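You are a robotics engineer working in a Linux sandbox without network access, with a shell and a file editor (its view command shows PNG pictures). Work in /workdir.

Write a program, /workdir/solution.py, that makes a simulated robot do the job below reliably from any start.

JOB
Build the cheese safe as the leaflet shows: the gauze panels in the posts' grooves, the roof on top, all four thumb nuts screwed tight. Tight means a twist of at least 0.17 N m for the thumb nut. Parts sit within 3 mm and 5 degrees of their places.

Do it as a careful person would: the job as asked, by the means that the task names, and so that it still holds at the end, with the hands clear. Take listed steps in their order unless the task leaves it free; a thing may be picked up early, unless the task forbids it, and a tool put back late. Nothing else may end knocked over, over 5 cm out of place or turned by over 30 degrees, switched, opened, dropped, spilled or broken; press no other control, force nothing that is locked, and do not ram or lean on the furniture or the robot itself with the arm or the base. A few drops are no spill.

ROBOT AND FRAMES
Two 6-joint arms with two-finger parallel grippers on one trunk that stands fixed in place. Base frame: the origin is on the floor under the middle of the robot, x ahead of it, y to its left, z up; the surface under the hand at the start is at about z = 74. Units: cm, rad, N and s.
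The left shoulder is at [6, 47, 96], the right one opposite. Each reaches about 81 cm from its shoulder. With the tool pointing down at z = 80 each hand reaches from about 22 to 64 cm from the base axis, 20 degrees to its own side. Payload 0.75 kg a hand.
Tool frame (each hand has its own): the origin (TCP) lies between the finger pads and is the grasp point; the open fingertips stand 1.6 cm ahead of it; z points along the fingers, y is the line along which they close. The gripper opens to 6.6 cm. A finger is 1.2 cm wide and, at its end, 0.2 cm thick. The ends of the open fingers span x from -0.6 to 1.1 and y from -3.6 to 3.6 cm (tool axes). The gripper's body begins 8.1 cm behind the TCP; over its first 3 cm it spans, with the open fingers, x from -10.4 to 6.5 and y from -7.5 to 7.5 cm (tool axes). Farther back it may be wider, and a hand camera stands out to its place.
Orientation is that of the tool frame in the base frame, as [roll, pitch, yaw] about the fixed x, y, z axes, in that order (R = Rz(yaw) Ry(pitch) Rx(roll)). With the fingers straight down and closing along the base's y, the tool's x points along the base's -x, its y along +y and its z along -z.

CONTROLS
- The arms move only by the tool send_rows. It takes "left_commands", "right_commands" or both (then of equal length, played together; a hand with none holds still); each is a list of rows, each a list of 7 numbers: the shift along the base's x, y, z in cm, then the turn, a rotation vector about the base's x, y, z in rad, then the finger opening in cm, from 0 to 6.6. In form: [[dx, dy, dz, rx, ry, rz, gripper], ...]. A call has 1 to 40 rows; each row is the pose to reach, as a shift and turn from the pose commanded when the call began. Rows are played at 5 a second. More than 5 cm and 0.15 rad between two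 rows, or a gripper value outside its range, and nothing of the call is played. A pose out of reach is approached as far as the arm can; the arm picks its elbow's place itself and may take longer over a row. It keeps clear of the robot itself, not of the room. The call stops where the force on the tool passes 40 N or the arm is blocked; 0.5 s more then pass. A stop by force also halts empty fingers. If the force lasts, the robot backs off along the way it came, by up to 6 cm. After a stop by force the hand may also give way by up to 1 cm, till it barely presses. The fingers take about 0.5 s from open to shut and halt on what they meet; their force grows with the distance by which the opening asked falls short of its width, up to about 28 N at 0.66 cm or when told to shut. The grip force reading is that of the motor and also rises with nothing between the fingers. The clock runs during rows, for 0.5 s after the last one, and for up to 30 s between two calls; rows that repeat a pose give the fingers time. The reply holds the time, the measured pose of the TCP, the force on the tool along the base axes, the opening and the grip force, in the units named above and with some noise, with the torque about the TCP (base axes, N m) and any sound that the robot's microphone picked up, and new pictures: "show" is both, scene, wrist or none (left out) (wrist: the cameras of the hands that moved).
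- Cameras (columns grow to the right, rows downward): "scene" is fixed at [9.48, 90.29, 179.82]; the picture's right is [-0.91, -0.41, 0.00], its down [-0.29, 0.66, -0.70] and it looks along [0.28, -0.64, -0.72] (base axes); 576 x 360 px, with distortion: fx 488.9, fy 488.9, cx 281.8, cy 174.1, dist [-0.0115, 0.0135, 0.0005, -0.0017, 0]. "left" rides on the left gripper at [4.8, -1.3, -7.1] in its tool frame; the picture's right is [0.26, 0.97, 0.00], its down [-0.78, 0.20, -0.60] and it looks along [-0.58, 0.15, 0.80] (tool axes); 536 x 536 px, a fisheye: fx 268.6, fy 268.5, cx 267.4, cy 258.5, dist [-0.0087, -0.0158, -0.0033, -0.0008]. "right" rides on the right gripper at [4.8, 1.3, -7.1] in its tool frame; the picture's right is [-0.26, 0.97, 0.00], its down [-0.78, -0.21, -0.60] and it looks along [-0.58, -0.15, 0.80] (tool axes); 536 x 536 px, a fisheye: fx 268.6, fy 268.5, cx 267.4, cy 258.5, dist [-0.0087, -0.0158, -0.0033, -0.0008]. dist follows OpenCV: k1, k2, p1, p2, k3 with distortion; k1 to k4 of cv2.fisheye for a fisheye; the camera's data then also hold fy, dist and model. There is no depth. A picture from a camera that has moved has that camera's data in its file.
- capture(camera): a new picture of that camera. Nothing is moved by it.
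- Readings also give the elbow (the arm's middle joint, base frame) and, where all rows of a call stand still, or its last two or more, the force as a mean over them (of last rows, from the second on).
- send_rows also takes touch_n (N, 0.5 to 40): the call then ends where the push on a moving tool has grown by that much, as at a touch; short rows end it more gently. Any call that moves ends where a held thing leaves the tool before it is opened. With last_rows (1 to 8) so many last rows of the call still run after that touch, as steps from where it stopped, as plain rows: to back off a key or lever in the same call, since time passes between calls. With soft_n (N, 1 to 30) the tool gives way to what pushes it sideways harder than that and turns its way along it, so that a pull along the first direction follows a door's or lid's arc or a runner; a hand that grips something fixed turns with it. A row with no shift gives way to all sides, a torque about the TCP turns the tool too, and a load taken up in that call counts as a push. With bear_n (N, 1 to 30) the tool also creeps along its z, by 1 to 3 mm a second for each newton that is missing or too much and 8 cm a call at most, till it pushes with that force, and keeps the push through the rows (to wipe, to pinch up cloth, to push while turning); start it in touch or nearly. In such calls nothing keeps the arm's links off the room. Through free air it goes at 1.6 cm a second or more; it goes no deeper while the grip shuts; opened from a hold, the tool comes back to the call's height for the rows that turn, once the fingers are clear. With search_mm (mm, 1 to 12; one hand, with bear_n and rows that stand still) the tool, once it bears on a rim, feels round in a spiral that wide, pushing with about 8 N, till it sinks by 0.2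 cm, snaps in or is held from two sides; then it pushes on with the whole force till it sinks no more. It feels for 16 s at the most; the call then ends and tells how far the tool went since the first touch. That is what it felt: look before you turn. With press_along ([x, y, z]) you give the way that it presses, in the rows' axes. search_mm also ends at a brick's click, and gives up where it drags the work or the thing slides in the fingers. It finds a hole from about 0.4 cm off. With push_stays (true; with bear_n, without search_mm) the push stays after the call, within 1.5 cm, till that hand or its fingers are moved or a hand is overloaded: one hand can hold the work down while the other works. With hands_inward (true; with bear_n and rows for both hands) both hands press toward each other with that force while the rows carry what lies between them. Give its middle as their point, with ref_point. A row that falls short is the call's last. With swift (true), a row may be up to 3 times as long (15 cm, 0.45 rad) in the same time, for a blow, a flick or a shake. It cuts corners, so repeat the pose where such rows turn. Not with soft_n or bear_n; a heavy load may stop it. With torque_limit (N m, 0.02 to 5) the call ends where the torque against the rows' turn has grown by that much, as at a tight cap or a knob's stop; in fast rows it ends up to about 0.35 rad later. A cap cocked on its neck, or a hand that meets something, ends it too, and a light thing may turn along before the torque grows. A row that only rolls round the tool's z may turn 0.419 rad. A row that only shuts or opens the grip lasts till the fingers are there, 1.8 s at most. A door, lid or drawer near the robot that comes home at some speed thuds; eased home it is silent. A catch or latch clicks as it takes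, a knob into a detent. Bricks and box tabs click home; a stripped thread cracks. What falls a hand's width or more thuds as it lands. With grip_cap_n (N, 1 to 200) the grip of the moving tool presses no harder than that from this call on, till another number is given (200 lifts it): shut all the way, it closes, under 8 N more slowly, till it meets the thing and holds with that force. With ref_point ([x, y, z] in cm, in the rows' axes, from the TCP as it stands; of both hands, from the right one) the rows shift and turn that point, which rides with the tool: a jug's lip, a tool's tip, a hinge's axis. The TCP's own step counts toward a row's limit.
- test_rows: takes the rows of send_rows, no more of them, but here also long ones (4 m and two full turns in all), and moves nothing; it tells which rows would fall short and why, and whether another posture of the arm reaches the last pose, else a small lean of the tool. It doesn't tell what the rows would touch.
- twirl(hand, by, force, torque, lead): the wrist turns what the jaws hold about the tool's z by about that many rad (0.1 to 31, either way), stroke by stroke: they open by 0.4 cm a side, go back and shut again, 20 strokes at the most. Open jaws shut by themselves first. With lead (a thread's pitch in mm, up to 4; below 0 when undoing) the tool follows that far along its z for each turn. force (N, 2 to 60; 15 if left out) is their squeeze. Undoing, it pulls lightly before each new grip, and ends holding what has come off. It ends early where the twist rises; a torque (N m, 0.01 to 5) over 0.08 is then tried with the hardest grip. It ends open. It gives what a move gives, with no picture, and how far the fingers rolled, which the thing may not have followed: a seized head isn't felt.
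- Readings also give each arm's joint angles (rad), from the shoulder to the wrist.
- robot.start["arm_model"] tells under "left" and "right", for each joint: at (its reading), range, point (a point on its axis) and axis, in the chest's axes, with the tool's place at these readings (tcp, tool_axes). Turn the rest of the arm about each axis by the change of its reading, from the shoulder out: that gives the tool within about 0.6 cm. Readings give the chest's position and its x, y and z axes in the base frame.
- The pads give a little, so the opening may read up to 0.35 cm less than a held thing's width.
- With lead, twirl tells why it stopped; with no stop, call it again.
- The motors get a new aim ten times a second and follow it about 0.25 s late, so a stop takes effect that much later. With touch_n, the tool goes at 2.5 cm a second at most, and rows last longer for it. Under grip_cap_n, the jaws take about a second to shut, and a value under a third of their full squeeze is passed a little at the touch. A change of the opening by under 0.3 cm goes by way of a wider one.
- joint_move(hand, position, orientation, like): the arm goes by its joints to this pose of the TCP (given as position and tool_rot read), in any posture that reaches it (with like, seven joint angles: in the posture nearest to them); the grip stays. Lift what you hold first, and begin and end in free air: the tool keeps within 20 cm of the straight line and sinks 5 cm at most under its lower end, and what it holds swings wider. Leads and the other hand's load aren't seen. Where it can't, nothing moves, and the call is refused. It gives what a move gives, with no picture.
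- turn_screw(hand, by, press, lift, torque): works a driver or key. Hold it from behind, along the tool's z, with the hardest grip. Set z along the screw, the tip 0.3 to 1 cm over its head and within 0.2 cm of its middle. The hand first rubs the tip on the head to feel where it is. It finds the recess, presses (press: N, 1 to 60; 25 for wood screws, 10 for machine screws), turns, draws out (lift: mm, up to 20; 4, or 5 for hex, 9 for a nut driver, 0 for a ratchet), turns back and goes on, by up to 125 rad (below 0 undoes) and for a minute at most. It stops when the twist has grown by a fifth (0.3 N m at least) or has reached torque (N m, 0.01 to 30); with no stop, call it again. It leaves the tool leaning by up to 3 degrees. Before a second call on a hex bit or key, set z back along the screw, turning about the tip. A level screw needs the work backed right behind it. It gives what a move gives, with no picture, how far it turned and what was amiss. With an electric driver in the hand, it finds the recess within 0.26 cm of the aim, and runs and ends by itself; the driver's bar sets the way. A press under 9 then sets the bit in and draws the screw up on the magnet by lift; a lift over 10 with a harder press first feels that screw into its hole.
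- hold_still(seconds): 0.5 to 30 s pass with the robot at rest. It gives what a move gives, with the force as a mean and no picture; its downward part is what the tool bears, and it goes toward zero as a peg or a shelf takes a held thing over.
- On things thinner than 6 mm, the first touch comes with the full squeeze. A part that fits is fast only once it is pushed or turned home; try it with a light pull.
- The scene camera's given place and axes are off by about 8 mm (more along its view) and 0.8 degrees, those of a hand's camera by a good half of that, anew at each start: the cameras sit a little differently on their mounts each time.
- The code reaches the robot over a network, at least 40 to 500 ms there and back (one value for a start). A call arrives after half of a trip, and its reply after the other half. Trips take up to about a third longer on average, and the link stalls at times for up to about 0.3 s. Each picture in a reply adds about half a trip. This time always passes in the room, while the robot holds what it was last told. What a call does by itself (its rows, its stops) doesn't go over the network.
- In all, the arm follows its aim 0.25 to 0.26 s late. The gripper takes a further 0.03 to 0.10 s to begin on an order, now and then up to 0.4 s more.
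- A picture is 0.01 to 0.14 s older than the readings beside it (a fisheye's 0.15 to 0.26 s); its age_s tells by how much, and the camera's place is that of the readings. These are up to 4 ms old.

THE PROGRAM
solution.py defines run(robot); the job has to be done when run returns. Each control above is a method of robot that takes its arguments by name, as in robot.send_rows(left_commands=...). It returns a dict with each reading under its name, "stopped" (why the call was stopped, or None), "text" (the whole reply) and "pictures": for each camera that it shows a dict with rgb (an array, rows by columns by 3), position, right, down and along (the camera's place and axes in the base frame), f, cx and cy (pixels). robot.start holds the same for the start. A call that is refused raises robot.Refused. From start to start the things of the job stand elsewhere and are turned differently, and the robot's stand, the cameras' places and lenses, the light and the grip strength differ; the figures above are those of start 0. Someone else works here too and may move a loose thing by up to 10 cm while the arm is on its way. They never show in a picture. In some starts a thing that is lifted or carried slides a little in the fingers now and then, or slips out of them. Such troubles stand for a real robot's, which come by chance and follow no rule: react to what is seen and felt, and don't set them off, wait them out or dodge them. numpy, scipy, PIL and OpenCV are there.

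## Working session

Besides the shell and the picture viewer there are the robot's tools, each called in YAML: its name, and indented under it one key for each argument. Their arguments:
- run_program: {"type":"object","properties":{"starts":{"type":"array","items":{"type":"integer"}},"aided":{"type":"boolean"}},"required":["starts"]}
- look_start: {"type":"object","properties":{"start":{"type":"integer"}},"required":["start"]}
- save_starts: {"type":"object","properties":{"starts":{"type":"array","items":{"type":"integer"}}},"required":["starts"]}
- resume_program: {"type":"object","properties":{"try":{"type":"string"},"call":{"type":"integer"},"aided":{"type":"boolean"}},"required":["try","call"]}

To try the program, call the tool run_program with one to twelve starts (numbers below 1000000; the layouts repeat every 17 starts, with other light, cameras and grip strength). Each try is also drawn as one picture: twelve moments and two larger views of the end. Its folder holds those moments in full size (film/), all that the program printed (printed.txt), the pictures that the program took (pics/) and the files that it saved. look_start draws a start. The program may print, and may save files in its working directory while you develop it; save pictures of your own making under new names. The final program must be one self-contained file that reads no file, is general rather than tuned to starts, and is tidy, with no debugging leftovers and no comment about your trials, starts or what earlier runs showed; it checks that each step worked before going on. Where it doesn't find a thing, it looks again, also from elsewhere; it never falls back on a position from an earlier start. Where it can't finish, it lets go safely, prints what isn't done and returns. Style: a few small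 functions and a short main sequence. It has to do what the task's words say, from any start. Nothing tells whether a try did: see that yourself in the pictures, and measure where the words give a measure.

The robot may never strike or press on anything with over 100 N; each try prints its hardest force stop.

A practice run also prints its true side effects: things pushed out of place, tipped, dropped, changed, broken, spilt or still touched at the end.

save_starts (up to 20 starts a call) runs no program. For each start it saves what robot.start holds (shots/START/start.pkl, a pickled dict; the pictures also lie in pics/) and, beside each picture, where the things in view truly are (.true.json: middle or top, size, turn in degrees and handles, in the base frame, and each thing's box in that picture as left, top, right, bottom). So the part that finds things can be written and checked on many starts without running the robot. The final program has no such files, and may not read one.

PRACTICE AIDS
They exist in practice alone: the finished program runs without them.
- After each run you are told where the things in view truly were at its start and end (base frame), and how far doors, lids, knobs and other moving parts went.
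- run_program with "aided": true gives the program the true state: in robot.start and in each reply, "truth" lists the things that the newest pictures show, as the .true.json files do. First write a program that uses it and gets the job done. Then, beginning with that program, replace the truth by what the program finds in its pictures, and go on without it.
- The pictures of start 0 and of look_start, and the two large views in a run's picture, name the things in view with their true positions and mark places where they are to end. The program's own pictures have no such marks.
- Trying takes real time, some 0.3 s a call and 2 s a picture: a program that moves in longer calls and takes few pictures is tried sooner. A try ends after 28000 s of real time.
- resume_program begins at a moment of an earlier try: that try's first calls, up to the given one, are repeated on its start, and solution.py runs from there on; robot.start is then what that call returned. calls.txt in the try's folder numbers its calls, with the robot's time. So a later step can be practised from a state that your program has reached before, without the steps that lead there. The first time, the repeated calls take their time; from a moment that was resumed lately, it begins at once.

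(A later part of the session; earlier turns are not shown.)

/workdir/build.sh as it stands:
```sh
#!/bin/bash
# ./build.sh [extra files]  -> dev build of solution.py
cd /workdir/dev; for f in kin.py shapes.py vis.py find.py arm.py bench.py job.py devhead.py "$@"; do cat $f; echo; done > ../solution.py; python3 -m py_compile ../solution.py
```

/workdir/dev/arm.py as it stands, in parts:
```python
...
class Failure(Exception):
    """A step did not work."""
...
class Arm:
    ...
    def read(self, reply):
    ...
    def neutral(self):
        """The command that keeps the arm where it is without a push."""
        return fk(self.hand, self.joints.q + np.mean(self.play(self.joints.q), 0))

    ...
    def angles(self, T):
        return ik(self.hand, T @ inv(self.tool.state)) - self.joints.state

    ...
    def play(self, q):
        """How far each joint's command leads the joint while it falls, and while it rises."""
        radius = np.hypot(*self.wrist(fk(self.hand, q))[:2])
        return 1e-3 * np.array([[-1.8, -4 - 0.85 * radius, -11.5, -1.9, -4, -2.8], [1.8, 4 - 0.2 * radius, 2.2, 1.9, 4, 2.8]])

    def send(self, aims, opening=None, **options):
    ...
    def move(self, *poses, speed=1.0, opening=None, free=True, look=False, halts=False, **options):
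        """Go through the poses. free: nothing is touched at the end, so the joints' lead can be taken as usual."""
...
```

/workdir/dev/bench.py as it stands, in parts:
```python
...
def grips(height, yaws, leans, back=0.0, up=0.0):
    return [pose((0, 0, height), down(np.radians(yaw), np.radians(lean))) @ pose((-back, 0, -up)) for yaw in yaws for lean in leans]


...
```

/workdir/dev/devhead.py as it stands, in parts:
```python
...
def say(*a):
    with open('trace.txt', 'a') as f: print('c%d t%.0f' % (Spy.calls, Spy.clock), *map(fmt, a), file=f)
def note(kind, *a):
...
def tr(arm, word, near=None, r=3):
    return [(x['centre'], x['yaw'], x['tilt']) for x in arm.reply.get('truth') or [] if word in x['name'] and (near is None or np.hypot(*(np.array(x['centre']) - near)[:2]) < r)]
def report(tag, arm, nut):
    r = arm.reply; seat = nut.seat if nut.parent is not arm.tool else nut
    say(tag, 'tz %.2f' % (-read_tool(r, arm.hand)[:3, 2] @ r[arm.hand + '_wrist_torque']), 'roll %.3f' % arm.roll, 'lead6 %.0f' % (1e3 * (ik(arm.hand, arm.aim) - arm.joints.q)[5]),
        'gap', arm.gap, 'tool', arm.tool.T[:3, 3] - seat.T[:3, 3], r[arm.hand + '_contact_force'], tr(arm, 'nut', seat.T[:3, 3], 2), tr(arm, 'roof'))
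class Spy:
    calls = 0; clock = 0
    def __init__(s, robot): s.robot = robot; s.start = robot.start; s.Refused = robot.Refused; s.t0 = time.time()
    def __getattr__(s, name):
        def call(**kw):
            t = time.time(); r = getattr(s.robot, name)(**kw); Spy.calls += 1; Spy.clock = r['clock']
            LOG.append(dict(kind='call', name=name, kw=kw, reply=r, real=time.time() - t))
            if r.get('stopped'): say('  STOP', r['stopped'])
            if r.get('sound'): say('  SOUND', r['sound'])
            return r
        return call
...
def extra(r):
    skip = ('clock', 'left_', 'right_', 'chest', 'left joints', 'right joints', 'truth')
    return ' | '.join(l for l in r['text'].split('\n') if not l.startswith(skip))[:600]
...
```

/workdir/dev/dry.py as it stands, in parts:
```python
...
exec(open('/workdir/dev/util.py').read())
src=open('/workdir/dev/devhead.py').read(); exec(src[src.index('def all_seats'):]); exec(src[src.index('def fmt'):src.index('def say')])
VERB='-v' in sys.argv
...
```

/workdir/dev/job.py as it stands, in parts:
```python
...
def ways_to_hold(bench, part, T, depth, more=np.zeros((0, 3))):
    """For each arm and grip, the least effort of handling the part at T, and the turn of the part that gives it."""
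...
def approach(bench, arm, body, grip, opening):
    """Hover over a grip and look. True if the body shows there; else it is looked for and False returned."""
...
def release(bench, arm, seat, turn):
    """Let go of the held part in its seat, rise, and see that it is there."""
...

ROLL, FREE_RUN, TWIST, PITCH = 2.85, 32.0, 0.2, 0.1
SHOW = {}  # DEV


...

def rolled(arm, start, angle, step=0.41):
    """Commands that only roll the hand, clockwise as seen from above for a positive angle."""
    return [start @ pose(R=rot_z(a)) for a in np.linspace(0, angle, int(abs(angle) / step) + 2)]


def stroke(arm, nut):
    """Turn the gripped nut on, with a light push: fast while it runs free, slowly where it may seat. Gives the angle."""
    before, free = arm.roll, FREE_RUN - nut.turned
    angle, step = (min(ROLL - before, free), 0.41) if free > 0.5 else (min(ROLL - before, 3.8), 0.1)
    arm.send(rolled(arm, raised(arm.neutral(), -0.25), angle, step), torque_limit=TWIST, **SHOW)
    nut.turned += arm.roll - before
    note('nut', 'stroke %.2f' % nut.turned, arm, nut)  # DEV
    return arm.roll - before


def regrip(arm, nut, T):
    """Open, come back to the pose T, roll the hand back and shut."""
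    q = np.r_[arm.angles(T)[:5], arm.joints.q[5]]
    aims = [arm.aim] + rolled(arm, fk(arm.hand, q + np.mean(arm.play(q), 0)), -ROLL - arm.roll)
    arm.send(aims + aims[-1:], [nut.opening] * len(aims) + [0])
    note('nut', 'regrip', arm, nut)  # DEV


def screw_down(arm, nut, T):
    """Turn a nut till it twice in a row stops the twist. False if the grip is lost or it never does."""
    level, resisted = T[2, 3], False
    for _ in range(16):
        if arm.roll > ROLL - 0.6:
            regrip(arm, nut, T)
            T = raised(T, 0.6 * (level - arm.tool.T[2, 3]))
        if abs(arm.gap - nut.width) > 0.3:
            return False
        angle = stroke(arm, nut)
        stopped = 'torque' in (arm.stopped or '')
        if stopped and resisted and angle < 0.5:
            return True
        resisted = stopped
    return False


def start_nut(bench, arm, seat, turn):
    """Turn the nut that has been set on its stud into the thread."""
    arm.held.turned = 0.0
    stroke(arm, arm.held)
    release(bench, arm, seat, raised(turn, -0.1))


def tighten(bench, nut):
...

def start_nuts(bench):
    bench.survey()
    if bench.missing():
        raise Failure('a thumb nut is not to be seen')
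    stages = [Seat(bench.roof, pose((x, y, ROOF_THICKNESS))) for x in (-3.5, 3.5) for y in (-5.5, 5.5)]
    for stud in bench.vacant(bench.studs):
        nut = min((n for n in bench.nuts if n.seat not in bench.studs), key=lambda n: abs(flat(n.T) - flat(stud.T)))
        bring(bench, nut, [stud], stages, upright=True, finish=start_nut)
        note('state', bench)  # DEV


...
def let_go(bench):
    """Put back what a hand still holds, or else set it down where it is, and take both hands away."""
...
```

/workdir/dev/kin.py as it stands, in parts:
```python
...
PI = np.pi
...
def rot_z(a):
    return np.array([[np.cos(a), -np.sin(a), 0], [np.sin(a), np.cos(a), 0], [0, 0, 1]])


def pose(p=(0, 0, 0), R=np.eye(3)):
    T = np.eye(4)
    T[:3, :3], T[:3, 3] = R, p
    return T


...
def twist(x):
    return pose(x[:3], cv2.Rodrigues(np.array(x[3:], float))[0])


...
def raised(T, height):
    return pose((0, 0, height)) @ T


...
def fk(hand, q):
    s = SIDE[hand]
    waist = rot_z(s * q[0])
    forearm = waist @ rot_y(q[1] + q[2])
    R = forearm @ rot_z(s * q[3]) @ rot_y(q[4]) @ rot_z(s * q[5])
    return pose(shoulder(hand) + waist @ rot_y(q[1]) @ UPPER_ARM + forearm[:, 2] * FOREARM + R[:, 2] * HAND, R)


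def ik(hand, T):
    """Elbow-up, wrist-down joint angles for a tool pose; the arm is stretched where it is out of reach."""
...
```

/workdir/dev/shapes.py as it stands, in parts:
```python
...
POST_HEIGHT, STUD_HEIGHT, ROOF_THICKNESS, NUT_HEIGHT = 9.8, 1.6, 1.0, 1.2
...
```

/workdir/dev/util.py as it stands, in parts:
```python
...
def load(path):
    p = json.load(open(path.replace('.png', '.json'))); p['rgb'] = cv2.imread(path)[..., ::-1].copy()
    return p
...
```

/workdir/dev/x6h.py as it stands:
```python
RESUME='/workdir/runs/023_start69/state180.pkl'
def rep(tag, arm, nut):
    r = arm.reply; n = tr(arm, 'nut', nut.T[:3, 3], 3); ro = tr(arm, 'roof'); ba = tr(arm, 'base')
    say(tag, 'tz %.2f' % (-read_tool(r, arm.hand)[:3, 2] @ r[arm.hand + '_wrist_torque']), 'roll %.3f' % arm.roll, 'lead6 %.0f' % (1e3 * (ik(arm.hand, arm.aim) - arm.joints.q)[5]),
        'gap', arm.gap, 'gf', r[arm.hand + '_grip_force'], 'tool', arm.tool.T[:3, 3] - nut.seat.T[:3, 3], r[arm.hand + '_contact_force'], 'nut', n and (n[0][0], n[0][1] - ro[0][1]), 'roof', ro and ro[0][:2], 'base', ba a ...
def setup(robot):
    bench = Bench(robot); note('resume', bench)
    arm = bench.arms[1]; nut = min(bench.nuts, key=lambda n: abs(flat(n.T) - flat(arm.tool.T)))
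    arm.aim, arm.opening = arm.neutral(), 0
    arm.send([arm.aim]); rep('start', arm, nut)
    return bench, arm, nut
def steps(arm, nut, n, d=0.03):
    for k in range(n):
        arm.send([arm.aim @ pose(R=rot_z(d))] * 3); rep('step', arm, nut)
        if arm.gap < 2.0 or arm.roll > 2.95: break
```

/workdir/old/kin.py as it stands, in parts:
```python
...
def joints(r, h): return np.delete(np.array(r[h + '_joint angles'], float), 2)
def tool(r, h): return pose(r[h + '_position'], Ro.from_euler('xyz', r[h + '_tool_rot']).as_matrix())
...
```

```bash
cd /workdir; grep -v '  view' runs/024_start69/trace.txt | cut -c1-260
```

```text
c1 t684 start tz 0.00 roll 2.843 lead6 -5 gap 2.28 gf 33.60 tool [0.02 0.11 1.18] [1.0, 2.7, 0.4] nut ([36.2, -3.6, 87.4], 145.0) roof ([32.8, 6.4, 87.7], -108.0) base -108.00 post [69.0]
c2 t688 regrip tz -0.13 roll -2.835 lead6 -15 gap 2.29 tool [ 0.03 -0.04  1.13] [-6.2, -8.1, 0.0] [([36.2, -3.6, 87.5], 48.0, 0)] [([32.8, 6.4, 87.7], -108.0, 0)]
c2 t688 regrip tz -0.13 roll -2.835 lead6 -15 gap 2.29 gf 33.20 tool [ 0.03 -0.04  1.13] [-6.2, -8.1, 0.0] nut ([36.2, -3.6, 87.5], 156.0) roof ([32.8, 6.4, 87.7], -108.0) base -108.00 post [73.0]
c3 t691 fast tz 0.07 roll -2.040 lead6 5 gap 2.22 gf 32.70 tool [ 0.11 -0.09  1.  ] [10.4, 15.9, 7.9] nut ([36.2, -3.5, 87.4], 113.0) roof ([32.8, 6.5, 87.7], -108.0) base -108.00 post [69.0]
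c4 t692 step tz 0.06 roll -2.005 lead6 -0 gap 2.22 gf 33.30 tool [ 0.11 -0.1   1.  ] [10.5, 13.8, 5.6] nut ([36.2, -3.5, 87.4], 111.0) roof ([32.8, 6.5, 87.7], -108.0) base -108.00 post [69.0]
c5 t694 step tz 0.15 roll -1.978 lead6 4 gap 2.22 gf 33.30 tool [ 0.11 -0.1   1.  ] [11.0, 15.2, 7.3] nut ([36.2, -3.5, 87.4], 109.0) roof ([32.8, 6.5, 87.7], -108.0) base -108.00 post [69.0]
c6 t695 step tz 0.14 roll -1.949 lead6 4 gap 2.22 gf 32.90 tool [ 0.1  -0.11  1.  ] [7.4, 12.2, 5.7] nut ([36.2, -3.5, 87.4], 108.0) roof ([32.8, 6.5, 87.7], -108.0) base -108.00 post [69.0]
c7 t696 step tz 0.09 roll -1.917 lead6 2 gap 2.22 gf 32.80 tool [ 0.1  -0.11  1.  ] [1.6, 2.8, 1.9] nut ([36.2, -3.5, 87.4], 106.0) roof ([32.8, 6.5, 87.7], -108.0) base -108.00 post [69.0]
c8 t698 step tz 0.13 roll -1.889 lead6 4 gap 2.22 gf 33.10 tool [ 0.1  -0.12  1.  ] [2.7, 4.7, 2.5] nut ([36.2, -3.5, 87.4], 104.0) roof ([32.8, 6.5, 87.7], -108.0) base -108.00 post [69.0]
c9 t699 step tz 0.10 roll -1.855 lead6 1 gap 2.22 gf 33.00 tool [ 0.09 -0.12  1.  ] [11.5, 16.5, 6.5] nut ([36.2, -3.5, 87.4], 102.0) roof ([32.8, 6.5, 87.7], -108.0) base -108.00 post [69.0]
c10 t700 step tz 0.12 roll -1.826 lead6 1 gap 2.22 gf 32.80 tool [ 0.09 -0.12  1.  ] [5.0, 6.0, 3.5] nut ([36.2, -3.5, 87.4], 101.0) roof ([32.8, 6.5, 87.7], -108.0) base -108.00 post [69.0]
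c11 t701 step tz 0.08 roll -1.801 lead6 6 gap 2.22 gf 32.80 tool [ 0.08 -0.12  1.  ] [4.4, 8.1, 4.1] nut ([36.2, -3.5, 87.4], 99.0) roof ([32.8, 6.5, 87.7], -108.0) base -108.00 post [69.0]
c12 t703 step tz 0.13 roll -1.767 lead6 2 gap 2.22 gf 33.30 tool [ 0.08 -0.12  1.  ] [3.9, 5.5, 4.4] nut ([36.2, -3.5, 87.4], 97.0) roof ([32.8, 6.5, 87.7], -108.0) base -108.00 post [69.0]
c13 t704 step tz 0.15 roll -1.740 lead6 5 gap 2.22 gf 33.10 tool [ 0.08 -0.12  1.  ] [-3.0, -4.3, 1.0] nut ([36.2, -3.5, 87.4], 96.0) roof ([32.8, 6.5, 87.7], -108.0) base -108.00 post [69.0]
c14 t705 step tz 0.14 roll -1.712 lead6 7 gap 2.22 gf 33.00 tool [ 0.08 -0.12  1.  ] [2.3, 3.1, 2.6] nut ([36.2, -3.5, 87.4], 94.0) roof ([32.8, 6.5, 87.7], -108.0) base -108.00 post [69.0]
c15 t706 step tz 0.16 roll -1.679 lead6 4 gap 2.21 gf 34.00 tool [ 0.07 -0.13  1.  ] [3.7, 5.5, 3.8] nut ([36.2, -3.5, 87.4], 93.0) roof ([32.8, 6.5, 87.7], -108.0) base -108.00 post [69.0]
c16 t708 step tz 0.12 roll -1.651 lead6 6 gap 2.21 gf 33.30 tool [ 0.06 -0.13  1.  ] [3.4, 4.6, 2.8] nut ([36.2, -3.5, 87.4], 91.0) roof ([32.8, 6.5, 87.7], -108.0) base -108.00 post [69.0]
c17 t709 step tz 0.15 roll -1.625 lead6 10 gap 2.21 gf 33.10 tool [ 0.06 -0.13  1.  ] [2.0, 2.4, 2.0] nut ([36.2, -3.5, 87.4], 90.0) roof ([32.8, 6.5, 87.7], -108.0) base -108.00 post [69.0]
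c18 t710 step tz 0.19 roll -1.598 lead6 13 gap 2.21 gf 33.10 tool [ 0.06 -0.14  1.02] [9.4, 14.1, 6.4] nut ([36.2, -3.5, 87.4], 89.0) roof ([32.8, 6.5, 87.7], -108.0) base -108.00 post [69.0]
c19 t711 step tz 0.17 roll -1.568 lead6 13 gap 2.22 gf 32.90 tool [ 0.06 -0.14  1.02] [3.7, 5.7, 4.3] nut ([36.2, -3.5, 87.4], 87.0) roof ([32.8, 6.5, 87.7], -108.0) base -108.00 post [69.0]
c20 t713 step tz 0.18 roll -1.537 lead6 12 gap 2.22 gf 32.70 tool [ 0.06 -0.15  1.02] [3.6, 6.8, 3.4] nut ([36.2, -3.5, 87.4], 86.0) roof ([32.8, 6.5, 87.7], -108.0) base -108.00 post [69.0]
c21 t714 step tz 0.21 roll -1.507 lead6 12 gap 2.22 gf 32.60 tool [ 0.06 -0.16  1.02] [4.8, 5.2, 3.1] nut ([36.2, -3.5, 87.4], 85.0) roof ([32.8, 6.5, 87.7], -108.0) base -108.00 post [69.0]
c22 t715 step tz 0.23 roll -1.479 lead6 14 gap 2.22 gf 32.90 tool [ 0.06 -0.16  1.02] [-3.6, -4.5, -0.5] nut ([36.2, -3.5, 87.4], 85.0) roof ([32.9, 6.5, 87.7], -109.0) base -108.00 post [69.0]
c23 t717 step tz 0.27 roll -1.451 lead6 16 gap 2.22 gf 33.20 tool [ 0.06 -0.16  1.02] [-3.2, -5.3, 0.2] nut ([36.2, -3.5, 87.4], 83.0) roof ([32.9, 6.5, 87.7], -109.0) base -108.00 post [69.0]
c24 t718 step tz 0.25 roll -1.416 lead6 11 gap 2.22 gf 33.20 tool [ 0.07 -0.17  1.01] [3.9, 5.5, 2.4] nut ([36.2, -3.5, 87.4], 82.0) roof ([32.9, 6.5, 87.7], -109.0) base -108.00 post [69.0]
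c25 t719 step tz 0.27 roll -1.392 lead6 17 gap 2.22 gf 33.20 tool [ 0.07 -0.17  1.01] [-3.5, -4.5, -0.3] nut ([36.2, -3.5, 87.4], 81.0) roof ([32.9, 6.5, 87.7], -109.0) base -108.00 post [69.0]
c26 t720 step tz 0.33 roll -1.360 lead6 15 gap 2.22 gf 33.50 tool [ 0.07 -0.18  1.01] [2.8, 5.1, 3.8] nut ([36.2, -3.5, 87.4], 80.0) roof ([32.9, 6.5, 87.7], -109.0) base -108.00 post [69.0]
c27 t722 step tz 0.31 roll -1.338 lead6 23 gap 2.22 gf 33.10 tool [ 0.07 -0.19  1.01] [4.1, 5.2, 2.7] nut ([36.2, -3.5, 87.4], 79.0) roof ([32.9, 6.5, 87.7], -109.0) base -108.00 post [69.0]
c28 t723 step tz 0.34 roll -1.309 lead6 24 gap 2.22 gf 33.00 tool [ 0.07 -0.18  1.01] [4.5, 5.8, 4.7] nut ([36.2, -3.5, 87.4], 78.0) roof ([32.9, 6.5, 87.7], -109.0) base -108.00 post [68.0]
c29 t724 step tz 0.32 roll -1.279 lead6 24 gap 2.22 gf 33.20 tool [ 0.07 -0.18  1.01] [-4.5, -5.1, 0.7] nut ([36.2, -3.5, 87.4], 77.0) roof ([32.9, 6.5, 87.7], -109.0) base -108.00 post [68.0]
c30 t726 step tz 0.41 roll -1.249 lead6 24 gap 2.22 gf 32.80 tool [ 0.06 -0.19  1.01] [-4.7, -5.7, -0.8] nut ([36.2, -3.5, 87.4], 76.0) roof ([32.9, 6.5, 87.7], -109.0) base -108.00 post [68.0]
c31 t727 step tz 0.41 roll -1.219 lead6 24 gap 2.24 gf 32.70 tool [ 0.06 -0.2   1.01] [-11.7, -15.4, 0.2] nut ([36.2, -3.5, 87.4], 75.0) roof ([32.9, 6.5, 87.7], -109.0) base -108.00 post [68.0]
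c32 t728 step tz 0.42 roll -1.192 lead6 27 gap 2.24 gf 33.20 tool [ 0.07 -0.21  1.02] [-12.6, -16.2, -0.4] nut ([36.2, -3.5, 87.4], 74.0) roof ([33.0, 6.5, 87.7], -109.0) base -108.00 post [68.0]
c33 t729 step tz 0.40 roll -1.160 lead6 25 gap 2.24 gf 33.60 tool [ 0.07 -0.22  1.03] [-10.5, -14.1, 0.3] nut ([36.2, -3.5, 87.4], 73.0) roof ([33.0, 6.5, 87.7], -109.0) base -108.00 post [68.0]
c34 t730 step tz 0.47 roll -1.134 lead6 30 gap 2.25 gf 33.30 tool [ 0.08 -0.24  0.99] [9.1, 11.6, 7.4] nut ([36.2, -3.5, 87.4], 73.0) roof ([32.9, 6.5, 87.7], -109.0) base -108.00 post [68.0]
c35 t732 step tz 0.43 roll -1.105 lead6 30 gap 2.25 gf 33.40 tool [ 0.09 -0.26  0.98] [3.0, 3.1, 4.4] nut ([36.2, -3.5, 87.4], 72.0) roof ([32.9, 6.5, 87.7], -109.0) base -108.00 post [68.0]
c36 t733 step tz 0.43 roll -1.072 lead6 28 gap 2.25 gf 32.70 tool [ 0.1  -0.29  0.98] [3.1, 3.6, 5.1] nut ([36.2, -3.5, 87.4], 72.0) roof ([32.9, 6.5, 87.7], -109.0) base -108.00 post [68.0]
c37 t734 step tz 0.44 roll -1.039 lead6 24 gap 2.28 gf 32.90 tool [ 0.11 -0.31  1.  ] [3.2, 2.5, 5.6] nut ([36.2, -3.5, 87.4], 72.0) roof ([32.9, 6.5, 87.7], -109.0) base -108.00 post [68.0]
c38 t736 step tz 0.42 roll -1.006 lead6 22 gap 2.28 gf 32.80 tool [ 0.12 -0.34  1.  ] [4.8, 5.8, 7.5] nut ([36.2, -3.5, 87.4], 72.0) roof ([32.9, 6.5, 87.7], -109.0) base -108.00 post [68.0]
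c39 t737 step tz 0.36 roll -0.979 lead6 24 gap 2.26 gf 32.80 tool [ 0.12 -0.38  0.98] [1.6, 1.7, 5.3] nut ([36.3, -3.5, 87.4], 72.0) roof ([32.9, 6.5, 87.7], -109.0) base -108.00 post [69.0]
c40 t738 step tz 0.43 roll -0.948 lead6 23 gap 2.24 gf 32.90 tool [ 0.13 -0.4   0.98] [-2.9, -7.4, 3.6] nut ([36.3, -3.5, 87.4], 71.0) roof ([32.9, 6.5, 87.7], -109.0) base -108.00 post [69.0]
c41 t739 step tz 0.56 roll -0.931 lead6 37 gap 2.24 gf 33.10 tool [ 0.13 -0.42  0.98] [5.8, 4.3, 6.2] nut ([36.3, -3.5, 87.4], 71.0) roof ([32.9, 6.5, 87.7], -109.0) base -108.00 post [69.0]
c42 t741 step tz 0.56 roll -0.896 lead6 31 gap 2.24 gf 32.80 tool [ 0.12 -0.43  0.98] [-0.1, -3.5, 3.8] nut ([36.3, -3.5, 87.4], 70.0) roof ([32.9, 6.6, 87.7], -109.0) base -108.00 post [68.0]
c43 t742 step tz 0.61 roll -0.873 lead6 38 gap 2.24 gf 32.80 tool [ 0.11 -0.43  0.98] [-0.8, -2.5, 4.0] nut ([36.3, -3.5, 87.4], 68.0) roof ([33.0, 6.6, 87.7], -109.0) base -108.00 post [68.0]
c44 t743 step tz 0.64 roll -0.843 lead6 39 gap 2.24 gf 32.90 tool [ 0.11 -0.45  0.98] [-0.6, -3.9, 4.5] nut ([36.3, -3.5, 87.4], 67.0) roof ([33.0, 6.6, 87.7], -109.0) base -108.00 post [68.0]
c45 t744 step tz 0.64 roll -0.815 lead6 40 gap 2.24 gf 33.00 tool [ 0.1  -0.46  0.98] [0.2, -2.6, 4.2] nut ([36.3, -3.5, 87.4], 66.0) roof ([33.0, 6.6, 87.7], -109.0) base -108.00 post [68.0]
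c46 t746 step tz 0.66 roll -0.789 lead6 44 gap 2.24 gf 33.30 tool [ 0.09 -0.46  0.98] [-1.2, -3.8, 4.3] nut ([36.3, -3.5, 87.4], 64.0) roof ([33.0, 6.6, 87.7], -109.0) base -108.00 post [68.0]
c47 t747 step tz 0.71 roll -0.760 lead6 45 gap 2.24 gf 32.60 tool [ 0.07 -0.48  0.99] [-2.9, -7.1, 3.1] nut ([36.3, -3.5, 87.4], 63.0) roof ([33.0, 6.6, 87.7], -109.0) base -108.00 post [68.0]
c48 t748 step tz 0.73 roll -0.729 lead6 44 gap 2.24 gf 33.00 tool [ 0.06 -0.48  1.  ] [-0.8, -4.5, 4.2] nut ([36.3, -3.5, 87.4], 62.0) roof ([33.0, 6.6, 87.7], -109.0) base -108.00 post [68.0]
c49 t750 step tz 0.26 roll -0.669 lead6 14 gap 2.13 gf 32.50 tool [ 0.06 -0.52  1.03] [-2.5, -5.4, 4.3] nut ([36.4, -3.5, 87.4], 61.0) roof ([33.0, 6.6, 87.7], -108.0) base -108.00 post [69.0]
c50 t751 step tz 0.43 roll -0.647 lead6 23 gap 2.11 gf 32.70 tool [ 0.05 -0.54  1.04] [-3.1, -6.8, 3.5] nut ([36.4, -3.5, 87.4], 61.0) roof ([33.0, 6.6, 87.7], -108.0) base -108.00 post [69.0]
c51 t752 step tz 0.38 roll -0.624 lead6 30 gap 2.10 gf 33.40 tool [ 0.04 -0.56  1.04] [-2.9, -5.5, 2.8] nut ([36.4, -3.4, 87.4], 61.0) roof ([33.0, 6.6, 87.7], -108.0) base -108.00 post [69.0]
c52 t754 step tz 0.38 roll -0.591 lead6 26 gap 2.10 gf 33.20 tool [ 0.03 -0.58  1.03] [-9.4, -15.7, 1.5] nut ([36.4, -3.4, 87.4], 61.0) roof ([33.0, 6.6, 87.7], -108.0) base -108.00 post [69.0]
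c53 t755 step tz 0.49 roll -0.561 lead6 26 gap 2.05 gf 32.80 tool [ 0.04 -0.6   1.02] [5.1, 5.6, 10.5] nut ([36.4, -3.4, 87.4], 61.0) roof ([33.0, 6.6, 87.7], -108.0) base -108.00 post [69.0]
c54 t756 step tz 0.43 roll -0.529 lead6 24 gap 2.05 gf 32.50 tool [ 0.06 -0.61  1.03] [-0.5, -3.9, 6.9] nut ([36.5, -3.4, 87.4], 61.0) roof ([33.1, 6.6, 87.7], -108.0) base -108.00 post [69.0]
c55 t757 step tz 0.46 roll -0.503 lead6 28 gap 2.03 gf 33.40 tool [ 0.07 -0.62  1.02] [5.5, 4.1, 10.7] nut ([36.5, -3.4, 87.4], 61.0) roof ([33.1, 6.6, 87.7], -108.0) base -108.00 post [69.0]
c56 t759 step tz 0.50 roll -0.474 lead6 29 gap 2.02 gf 33.20 tool [ 0.07 -0.65  1.03] [5.2, 5.4, 10.3] nut ([36.5, -3.4, 87.4], 60.0) roof ([33.1, 6.6, 87.8], -108.0) base -108.00 post [69.0]
c57 t760 step tz 0.42 roll -0.440 lead6 25 gap 2.00 gf 33.40 tool [ 0.08 -0.65  1.04] [-0.5, -4.0, 6.7] nut ([36.6, -3.4, 87.4], 60.0) roof ([33.1, 6.6, 87.8], -108.0) base -108.00 post [69.0]
c58 t761 step tz 0.42 roll -0.412 lead6 28 gap 2.00 gf 32.80 tool [ 0.1  -0.65  1.05] [-2.5, -6.0, 5.9] nut ([36.6, -3.3, 87.4], 60.0) roof ([33.1, 6.6, 87.8], -108.0) base -108.00 post [69.0]
c59 t762 open tz 0.07 roll -0.385 lead6 0 gap 4.00 gf 0.10 tool [ 0.23 -0.34  1.06] [-1.3, -2.7, 0.8] nut ([36.5, -3.3, 87.4], 60.0) roof ([33.0, 6.6, 87.7], -108.0) base -108.00 post [69.0]
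```

```bash
cd /workdir
python3 - <<'E'
p='dev/job.py'; s=open(p).read()
a=s.index('def stroke(arm, nut):'); b=s.index('def start_nut(')
s=s[:a]+'''def stroke(arm, nut):
    """Turn the gripped nut on by up to half a turn, with a light push: fast while it runs free, slowly where it may seat."""
    before, free = arm.roll, FREE_RUN - nut.turned
    angle, step = (min(ROLL - before, free), 0.41) if free > 0.5 else (ROLL - before, 0.08)
    arm.send(rolled(arm, raised(arm.neutral(), -0.25), min(angle, 2.86), step), torque_limit=0.16)
    nut.turned += arm.roll - before
    note('nut', 'stroke %.2f' % nut.turned, arm, nut)  # DEV


def regrip(arm, nut, T):
    """Open, come back to the pose T, roll the hand back and shut."""
    q = np.r_[arm.angles(T)[:5], arm.joints.q[5]]
    aims = [arm.aim] + rolled(arm, fk(arm.hand, q + np.mean(arm.play(q), 0)), -ROLL - arm.roll)
    arm.send(aims + aims[-1:], [nut.opening] * len(aims) + [0])
    note('nut', 'regrip', arm, nut)  # DEV


def twist_on(arm, angle):
    """Turn on by a little, and give the torque that this takes."""
    arm.send([arm.aim @ pose(R=rot_z(angle))] * 2)
    return arm.reply[arm.hand + '_wrist_torque'][2]


def screw_down(arm, nut, T):
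    """Turn a nut till it stops the hand and then bears the full twist. False if the grip is lost or it never does."""
    level, spent = T[2, 3], False
    for _ in range(30):
        if spent or arm.roll > ROLL - 0.6:
            regrip(arm, nut, T)
            T = raised(T, 0.6 * (level - arm.tool.T[2, 3]))
        if abs(arm.gap - nut.width) > 0.3:
            return False
        stroke(arm, nut)
        if 'torque' in (arm.stopped or ''):
            torque = (twist_on(arm, 0.1) + twist_on(arm, 0.04)) / 2
            note('nut', 'twist %.2f' % torque, arm, nut)  # DEV
            if torque > TIGHT + WRIST_FRICTION:
                return True
            spent = torque > TIGHT
        else:
            spent = False
    return False


'''+s[b:]
s=s.replace("ROLL, FREE_RUN, TWIST, PITCH = 2.85, 32.0, 0.2, 0.1\nSHOW = {}  # DEV\n","ROLL, FREE_RUN, PITCH = 2.85, 32.0, 0.1\nTIGHT, WRIST_FRICTION = 0.17, 0.08\n")
open(p,'w').write(s)
p='dev/devhead.py'; s=open(p).read()
a=s.index('def report('); b=s.index('class Spy')
s=s[:a]+'''def report(tag, arm, nut):
    r = arm.reply; seat = nut.seat if nut.parent is not arm.tool else nut; n = tr(arm, 'nut', seat.T[:3, 3], 3); ro = tr(arm, 'roof')
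    say(tag, 'tz %.2f' % r[arm.hand + '_wrist_torque'][2], 'roll %.3f' % arm.roll, 'lead6 %.0f' % (1e3 * (ik(arm.hand, arm.aim) - arm.joints.q)[5]),
        'gap', arm.gap, 'gf', r[arm.hand + '_grip_force'], 'tool', arm.tool.T[:3, 3] - seat.T[:3, 3], r[arm.hand + '_contact_force'], 'nut', n and ro and (n[0][0], n[0][1] - ro[0][1]), 'roof', ro)
'''+s[b:]
s=s.replace("""            if r.get('sound'): say('  SOUND', r['sound'])
""","""            if any(w in r['text'] for w in ('sound', 'heard', 'thud', 'crack', 'click')): say('  SOUND', extra(r))
""")
open(p,'w').write(s)
E
cat > dev/x7.py <<'E'
def AFTER(bench, arm, nut): pass
def main(robot):
    bench, arm, nut = setup(robot)
    nut.turned = 33.79
    T = pose(np.r_[arm.tool.T[:2, 3], bench.crown.T[2, 3] + ROOF_THICKNESS + 1.9], arm.tool.T[:3, :3])
    say('tight', screw_down(arm, nut, T))
    arm.held = nut
    release(bench, arm, nut.seat, pose((0, 0, ROOF_THICKNESS - STUD_HEIGHT)))
    for n in bench.nuts:
        if n is not nut: tighten(bench, n)
    for n in bench.nuts:
        tighten(bench, n)
    let_go(bench)
E
./build.sh x6h.py x7.py; grep -n -i "crack\|sound\|thud" -r runs/*/trace.txt | head; python3 - <<'E'
import pickle,glob
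for f in sorted(glob.glob('/workdir/runs/02*/log.pkl')):
    for l in pickle.load(open(f,'rb')):
        if l['kind']=='call':
            for line in l['reply']['text'].split('\n'):
                if not line.startswith(('clock','left','right','chest','truth','stopped')): print(f[14:25],line[:150])
E
```

```text
(no output)
```

resume_program:
  try: "023_start69"
  call: 196
  aided: true

```text
start 69: the program crashed; ended at 849 s after 49 calls; force stops 0; side effects: none; picture: runs/025_start69/film.png
truly, at the start (base frame, cm): cheese safe base middle [36.6, 3.5, 75.0], turned -128.0 degrees; corner post middle [51.5, 40.9, 81.0], turned -98.0 degrees; corner post middle [50.7, 35.5, 81.0], turned -98.0 degrees; corner post middle [49.9, 30.0, 81.0], turned -98.0 degrees; corner post middle [49.1, 24.6, 81.0], turned -98.0 degrees; short gauze panel middle [23.8, 34.9, 79.3], turned -101.0 degrees; long gauze panel middle [28.5, 34.0, 79.3], turned -101.0 degrees; short gauze panel middle [33.2, 33.1, 79.3], turned -101.0 degrees; long gauze panel middle [37.9, 32.2, 79.3], turned -101.0 degrees; cheese safe roof middle [37.0, -29.9, 75.9], turned -80.0 degrees; thumb nut middle [31.8, -50.8, 74.6], turned 3.0 degrees; thumb nut middle [42.4, -13.5, 74.6], turned 29.0 degrees; thumb nut middle [54.0, 0.6, 74.6], turned -80.0 degrees; thumb nut middle [53.9, -21.3, 74.6], turned -25.0 degrees; panel holder middle [30.9, 33.6, 75.1], turned -101.0 degrees; post holder middle [50.3, 32.8, 75.0], turned -98.0 degrees
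truly, at the end (base frame, cm): cheese safe base middle [31.9, 8.0, 75.0], turned -124.0 degrees; corner post middle [42.1, 11.5, 81.0], turned 146.0 degrees; corner post middle [31.3, 18.7, 81.0], turned -124.0 degrees; corner post middle [32.6, -2.6, 81.0], turned 55.0 degrees; long gauze panel middle [37.4, 4.5, 80.8], turned -124.0 degrees; short gauze panel middle [36.7, 15.1, 80.8], turned -34.0 degrees; long gauze panel middle [26.6, 11.7, 80.8], turned -124.0 degrees; cheese safe roof middle [31.9, 8.0, 87.7], turned -123.0 degrees; thumb nut middle [31.3, 18.7, 87.9], turned -75.0 degrees; thumb nut middle [32.6, -2.6, 87.4], turned -44.0 degrees; thumb nut middle [21.8, 4.6, 87.4], turned 66.0 degrees; thumb nut middle [42.1, 11.5, 87.9], turned -98.0 degrees; panel holder middle [30.9, 33.6, 75.1], turned -101.0 degrees; post holder middle [50.3, 32.8, 75.0], turned -98.0 degrees
calls 49 clock 849 real 476 in calls 464
Traceback (most recent call last):
  File "solution.py", line 1502, in run
    try: main(robot)
         ~~~~^^^^^^^
  File "solution.py", line 1551, in main
    if n is not nut: tighten(bench, n)
                     ~~~~~~~^^^^^^^^^^
  File "solution.py", line 1399, in tighten
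    raise Failure('a thumb nut does not come tight')
<run_path>.Failure: a thumb nut does not come tight
```

```bash
cd /workdir; grep -v '  view' runs/025_start69/trace.txt | cut -c1-260
```

```text
c1 t684 start tz 0.00 roll 2.843 lead6 -5 gap 2.28 gf 33.60 tool [0.02 0.11 1.18] [1.0, 2.7, 0.4] nut ([36.2, -3.6, 87.4], 145.0) roof ([32.8, 6.4, 87.7], -108.0) base -108.00 post []
c2 t688 regrip tz -0.10 roll -2.835 lead6 -15 gap 2.23 gf 33.20 tool [ 0.03 -0.04  1.25] [-6.0, -8.2, 0.0] nut ([36.2, -3.6, 87.4], 164.0) roof [([32.7, 6.5, 87.7], -108.0, 0)]
c3 t697   STOP stopped in row 20 (right hand): the torque grew by the amount asked; the commanded pose is now the measured one
c3 t697 stroke 35.20 tz -0.26 roll -1.430 lead6 0 gap 2.23 gf 32.70 tool [ 0.06 -0.12  1.18] [-0.3, 0.3, -0.9] nut ([36.3, -3.5, 87.4], 83.0) roof [([32.8, 6.6, 87.7], -108.0, 0)]
c5 t699 twist 0.32 tz 0.35 roll -1.334 lead6 44 gap 2.23 gf 33.00 tool [ 0.06 -0.13  1.18] [6.0, 7.4, 4.0] nut ([36.3, -3.5, 87.4], 79.0) roof [([32.9, 6.6, 87.7], -108.0, 0)]
c5 t699 tight True
c7 t703 placed [-0.07 -0.02 -0.00|0 -0 -0] 0.75 61
c11 t716 stroke 5.54 tz 0.00 roll 2.730 lead6 13 gap 2.35 gf 33.10 tool [0.02 0.14 1.15] [-1.9, -6.9, -1.8] nut ([24.0, 0.8, 87.9], 50.0) roof [([32.8, 6.6, 87.7], -108.0, 0)]
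c12 t720 regrip tz -0.01 roll -2.847 lead6 -3 gap 2.36 gf 32.90 tool [0.01 0.13 1.27] [-0.2, 1.0, -0.1] nut ([23.9, 0.6, 87.9], 56.0) roof [([32.7, 6.6, 87.7], -108.0, 0)]
c13 t723 stroke 8.39 tz 0.08 roll 0.000 lead6 12 gap 2.25 gf 32.90 tool [0.04 0.09 1.27] [-4.7, -11.8, -0.3] nut ([24.0, 0.8, 87.9], 248.0) roof [([32.8, 6.6, 87.7], -108.0, 0)]
c14 t725 stroke 11.23 tz 0.05 roll 2.847 lead6 3 gap 2.22 gf 33.00 tool [0.11 0.18 1.19] [1.7, 3.9, 0.7] nut ([24.0, 0.6, 87.8], 83.0) roof [([32.7, 6.6, 87.7], -108.0, 0)]
c15 t730 regrip tz -0.05 roll -2.844 lead6 -6 gap 2.24 gf 32.80 tool [0.09 0.13 1.27] [-2.0, -5.4, 0.3] nut ([23.9, 0.6, 87.8], 84.0) roof [([32.8, 6.6, 87.7], -108.0, 0)]
c16 t732 stroke 14.08 tz 0.02 roll -0.002 lead6 17 gap 2.25 gf 33.00 tool [0.07 0.14 1.22] [-1.4, -0.1, 1.0] nut ([24.0, 0.8, 87.7], 283.0) roof [([32.8, 6.6, 87.7], -108.0, 0)]
c17 t735 stroke 16.91 tz 0.04 roll 2.836 lead6 14 gap 2.25 gf 32.70 tool [0.08 0.13 1.2 ] [-2.9, -5.6, -0.4] nut ([24.0, 0.6, 87.7], 122.0) roof [([32.8, 6.6, 87.7], -108.0, 0)]
c18 t739 regrip tz -0.07 roll -2.843 lead6 -7 gap 2.22 gf 32.90 tool [0.04 0.14 1.31] [-0.6, -1.4, -0.1] nut ([23.9, 0.6, 87.7], 137.0) roof [([32.7, 6.6, 87.7], -108.0, 0)]
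c19 t742 stroke 19.76 tz 0.03 roll 0.001 lead6 16 gap 2.22 gf 33.00 tool [0.06 0.09 1.29] [-1.5, -3.3, 0.9] nut ([24.0, 0.7, 87.6], -27.0) roof [([32.8, 6.6, 87.7], -108.0, 0)]
c20 t744 stroke 22.59 tz 0.02 roll 2.837 lead6 13 gap 2.22 gf 32.10 tool [0.07 0.18 1.22] [0.0, 0.0, 0.0] nut ([24.0, 0.6, 87.6], 170.0) roof [([32.7, 6.6, 87.7], -108.0, 0)]
c21 t748 regrip tz -0.03 roll -2.838 lead6 -12 gap 2.24 gf 33.00 tool [0.   0.1  1.26] [-0.2, -2.2, 0.0] nut ([23.9, 0.6, 87.6], 182.0) roof [([32.7, 6.6, 87.7], -108.0, 0)]
c22 t750 stroke 25.44 tz 0.01 roll 0.011 lead6 11 gap 2.24 gf 32.90 tool [0.   0.12 1.23] [1.4, 3.0, 1.2] nut ([23.9, 0.7, 87.6], 18.0) roof [([32.8, 6.6, 87.7], -108.0, 0)]
c23 t753 stroke 28.27 tz 0.01 roll 2.839 lead6 11 gap 2.20 gf 33.10 tool [0.04 0.18 1.2 ] [1.0, 4.1, 1.9] nut ([24.0, 0.6, 87.5], 215.0) roof [([32.7, 6.6, 87.7], -108.0, 0)]
c24 t758 regrip tz -0.03 roll -2.842 lead6 -8 gap 2.28 gf 33.10 tool [0.01 0.14 1.23] [4.4, 11.9, 0.6] nut ([23.9, 0.7, 87.5], 216.0) roof [([32.7, 6.6, 87.7], -108.0, 0)]
c25 t760 stroke 31.11 tz 0.01 roll 0.000 lead6 17 gap 2.22 gf 32.90 tool [0.02 0.16 1.21] [-2.0, -4.5, 0.9] nut ([24.0, 0.8, 87.5], 59.0) roof [([32.8, 6.6, 87.7], -109.0, 0)]
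c26 t761 stroke 31.99 tz 0.03 roll 0.881 lead6 7 gap 2.22 gf 32.40 tool [0.   0.18 1.18] [-0.2, 2.8, 0.9] nut ([24.0, 0.7, 87.5], 8.0) roof [([32.8, 6.6, 87.7], -108.0, 0)]
c27 t768 stroke 33.96 tz 0.01 roll 2.847 lead6 3 gap 2.22 gf 32.60 tool [0.04 0.18 1.15] [0.3, 0.5, 0.8] nut ([23.9, 0.6, 87.4], 256.0) roof [([32.7, 6.5, 87.7], -108.0, 0)]
c28 t772 regrip tz -0.02 roll -2.845 lead6 -5 gap 2.27 gf 32.30 tool [0.06 0.11 1.39] [-4.2, -10.6, 0.3] nut ([23.8, 0.5, 87.4], 261.0) roof [([32.7, 6.5, 87.7], -108.0, 0)]
c29 t783   STOP stopped in row 35 (right hand): the held thing left the tool; the commanded pose is now the measured one
c29 t783 stroke 36.49 tz -0.03 roll -0.310 lead6 -0 gap 0.00 gf 24.40 tool [-0.45  0.04  1.45] [0.8, 1.0, 0.8] nut ([23.6, 2.3, 87.4], 196.0) roof [([32.8, 7.5, 87.7], -113.0, 0)]
c31 t787 placed [0.06 -0.04 0.00|0 0 0] 0.79 53
c35 t804   STOP stopped in row 19 (right hand): the held thing left the tool; the commanded pose is now the measured one
c35 t804 stroke 37.72 tz -0.07 roll -1.804 lead6 0 gap 0.00 gf 26.10 tool [ 1.33 -0.17  1.49] [3.1, 1.5, 0.3] nut ([23.2, 2.4, 87.4], 190.0) roof [([32.6, 7.5, 87.8], -113.0, 0)]
c37 t808 placed [0.01 -0.02 -0.00|0 0 0] 0.67 57
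c41 t824   STOP stopped in row 28 (right hand): the held thing left the tool; the commanded pose is now the measured one
c41 t824 stroke 39.68 tz -0.05 roll -1.062 lead6 0 gap 0.00 gf 25.60 tool [ 0.29 -0.39  1.16] [0.0, 1.6, 0.7] nut ([22.7, 3.4, 87.4], 189.0) roof [([32.4, 7.8, 87.7], -118.0, 0)]
c43 t828 placed [0.04 -0.03 0.00|0 0 -0] 0.76 59
c47 t846   STOP stopped in row 29 (right hand): the held thing left the tool; the commanded pose is now the measured one
c47 t846 stroke 41.74 tz -0.05 roll -0.968 lead6 0 gap 0.00 gf 25.40 tool [ 0.   -0.29  1.28] [-0.5, -4.0, -2.2] nut ([21.8, 4.6, 87.4], 189.0) roof [([31.9, 8.0, 87.7], -123.0, 0)]
c49 t849 placed [0.02 -0.04 -0.00|0 0 0] 0.87 55
```

```bash
cd /workdir
python3 - <<'E'
p='dev/job.py'; s=open(p).read()
a=s.index('def stroke(arm, nut):'); b=s.index('def start_nuts(')
s=s[:a]+'''def stroke(arm, nut, angle):
    """Turn the gripped nut on, with a light push if it is far, and give the torque that this takes at the end."""
    before = arm.roll
    aims = rolled(raised(arm.neutral(), -0.25), angle) if angle > 0.4 else [arm.aim @ pose(R=rot_z(angle))] * 2
    arm.send(aims)
    nut.turned += arm.roll - before
    note('nut', 'stroke %.2f' % nut.turned, arm, nut)  # DEV
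    return arm.reply[arm.hand + '_wrist_torque'][2]


def regrip(arm, nut, T):
    """Open, roll the hand back, and shut with the nut a little toward the middle of the pads from the pose T."""
    q = np.r_[arm.angles(T)[:5], arm.joints.q[5]]
    aims = [arm.aim] + rolled(fk(arm.hand, q + np.mean(arm.play(q), 0)), -ROLL - arm.roll)
    aims += [aims[-1] @ pose((-0.15, 0, 0))] * 2
    arm.send(aims, [nut.opening] * (len(aims) - 1) + [0])
    note('nut', 'regrip', arm, nut)  # DEV


def screw_down(arm, nut, T):
    """Turn a nut on, fast while it must run free and then step by step, till it bears well over the twist asked for.
    False if the grip is lost or the nut never seats."""
    level, torque = T[2, 3], 0.0
    for _ in range(80):
        if torque > SEATING or arm.roll > ROLL - 0.5:
            regrip(arm, nut, T)
            T = raised(T, 0.6 * (level - arm.tool.T[2, 3]))
        if abs(arm.gap - nut.width) > 0.3:
            return False
        torque = stroke(arm, nut, max(min(FREE_RUN - nut.turned, ROLL - arm.roll), 0.17))
        if torque > SEATING:
            steps = max(FULL_TWIST - torque, 0.05) / TWIST_PER_RAD, 0.02
            if np.mean([stroke(arm, nut, angle) for angle in steps]) > TIGHT + WRIST_FRICTION:
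                return True
    return False


def start_nut(bench, arm, seat, turn):
    """Turn the nut that has been set on its stud into the thread."""
    arm.held.turned = 0.0
    stroke(arm, arm.held, ROLL - arm.roll)
    release(bench, arm, seat, raised(turn, -0.1))


def tighten(bench, nut):
    for _ in range(4):
        costs, turns = ways_to_hold(bench, nut, nut.T, 0)
        a = costs[:, 0].argmin()
        arm, grip = bench.arms[a], turns[a, 0] @ nut.grips[0]
        if approach(bench, arm, nut, grip, nut.opening):
            T = pose(np.r_[nut.T[:2, 3], bench.crown.T[2, 3] + ROOF_THICKNESS + 1.9], (nut.T @ grip)[:3, :3])
            arm.move(*arm.line(T @ pose((-0.15, 0, 0))), speed=0.5)
            arm.grip(0)
            tight = screw_down(arm, nut, T)
            note('after', bench, arm, nut)  # DEV
            arm.held = nut
            release(bench, arm, nut.seat, pose((0, 0, max(-0.05 - nut.turned * PITCH / 2 / PI, ROOF_THICKNESS - STUD_HEIGHT))))
            if tight:
                return
    raise Failure('a thumb nut does not come tight')


'''+s[b:]
s=s.replace("ROLL, FREE_RUN, PITCH = 2.85, 32.0, 0.1\nTIGHT, WRIST_FRICTION = 0.17, 0.08\n","ROLL, FREE_RUN, PITCH = 2.85, 32.0, 0.1\nTIGHT, WRIST_FRICTION, SEATING, FULL_TWIST, TWIST_PER_RAD = 0.17, 0.08, 0.2, 0.38, 1.1\n")
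s=s.replace('''def rolled(arm, start, angle, step=0.41):''','''def rolled(start, angle):''').replace("int(abs(angle) / step) + 2)]","int(abs(angle) / 0.41) + 2)]")
open(p,'w').write(s)
E
./build.sh x6h.py x7.py
```

```text
(no output)
```

resume_program:
  try: "023_start69"
  call: 196
  aided: true

```text
start 69: the program crashed; ended at 793 s after 50 calls; force stops 0; side effects: none; picture: runs/026_start69/film.png
truly, at the start (base frame, cm): cheese safe base middle [36.6, 3.5, 75.0], turned -128.0 degrees; corner post middle [51.5, 40.9, 81.0], turned -98.0 degrees; corner post middle [50.7, 35.5, 81.0], turned -98.0 degrees; corner post middle [49.9, 30.0, 81.0], turned -98.0 degrees; corner post middle [49.1, 24.6, 81.0], turned -98.0 degrees; short gauze panel middle [23.8, 34.9, 79.3], turned -101.0 degrees; long gauze panel middle [28.5, 34.0, 79.3], turned -101.0 degrees; short gauze panel middle [33.2, 33.1, 79.3], turned -101.0 degrees; long gauze panel middle [37.9, 32.2, 79.3], turned -101.0 degrees; cheese safe roof middle [37.0, -29.9, 75.9], turned -80.0 degrees; thumb nut middle [31.8, -50.8, 74.6], turned 3.0 degrees; thumb nut middle [42.4, -13.5, 74.6], turned 29.0 degrees; thumb nut middle [54.0, 0.6, 74.6], turned -80.0 degrees; thumb nut middle [53.9, -21.3, 74.6], turned -25.0 degrees; panel holder middle [30.9, 33.6, 75.1], turned -101.0 degrees; post holder middle [50.3, 32.8, 75.0], turned -98.0 degrees
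truly, at the end (base frame, cm): cheese safe base middle [32.7, 6.6, 75.0], turned -108.0 degrees; corner post middle [36.2, -3.5, 81.1], turned 71.0 degrees; short gauze panel middle [30.1, -1.5, 80.9], turned -18.0 degrees; short gauze panel middle [35.5, 14.6, 80.8], turned -18.0 degrees; cheese safe roof middle [32.6, 6.5, 87.7], turned -108.0 degrees; thumb nut middle [29.2, 16.7, 87.9], turned -59.0 degrees; thumb nut middle [36.2, -3.5, 87.4], turned -28.0 degrees; thumb nut middle [23.9, 0.6, 87.4], turned 111.0 degrees; thumb nut middle [41.6, 12.6, 87.9], turned -83.0 degrees
calls 50 clock 793 real 305 in calls 302
Traceback (most recent call last):
  File "solution.py", line 1495, in run
    try: main(robot)
         ~~~~^^^^^^^
  File "solution.py", line 1544, in main
    if n is not nut: tighten(bench, n)
                     ~~~~~~~^^^^^^^^^^
  File "solution.py", line 1382, in tighten
    if approach(bench, arm, nut, grip, nut.opening):
       ~~~~~~~~^^^^^^^^^^^^^^^^^^^^^^^^^^^^^^^^^^^^
  File "solution.py", line 995, in approach
    bench.travel(arm, arm.column(body.T @ grip, (body.T @ grip)[2, 3] + 5)[-1], opening=opening, look=True)
    ~~~~~~~~~~~~^^^^^^^^^^^^^^^^^^^^^^^^^^^^^^^^^^^^^^^^^^^^^^^^^^^^^^^^^^^^^^^^^^^^^^^^^^^^^^^^^^^^^^^^^^^
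  File "solution.py", line 912, in travel
    raise Failure('the %s arm was stopped on its way: %s' % (arm.hand, arm.stopped))
<run_path>.Failure: the left arm was stopped on its way: out of reach
```

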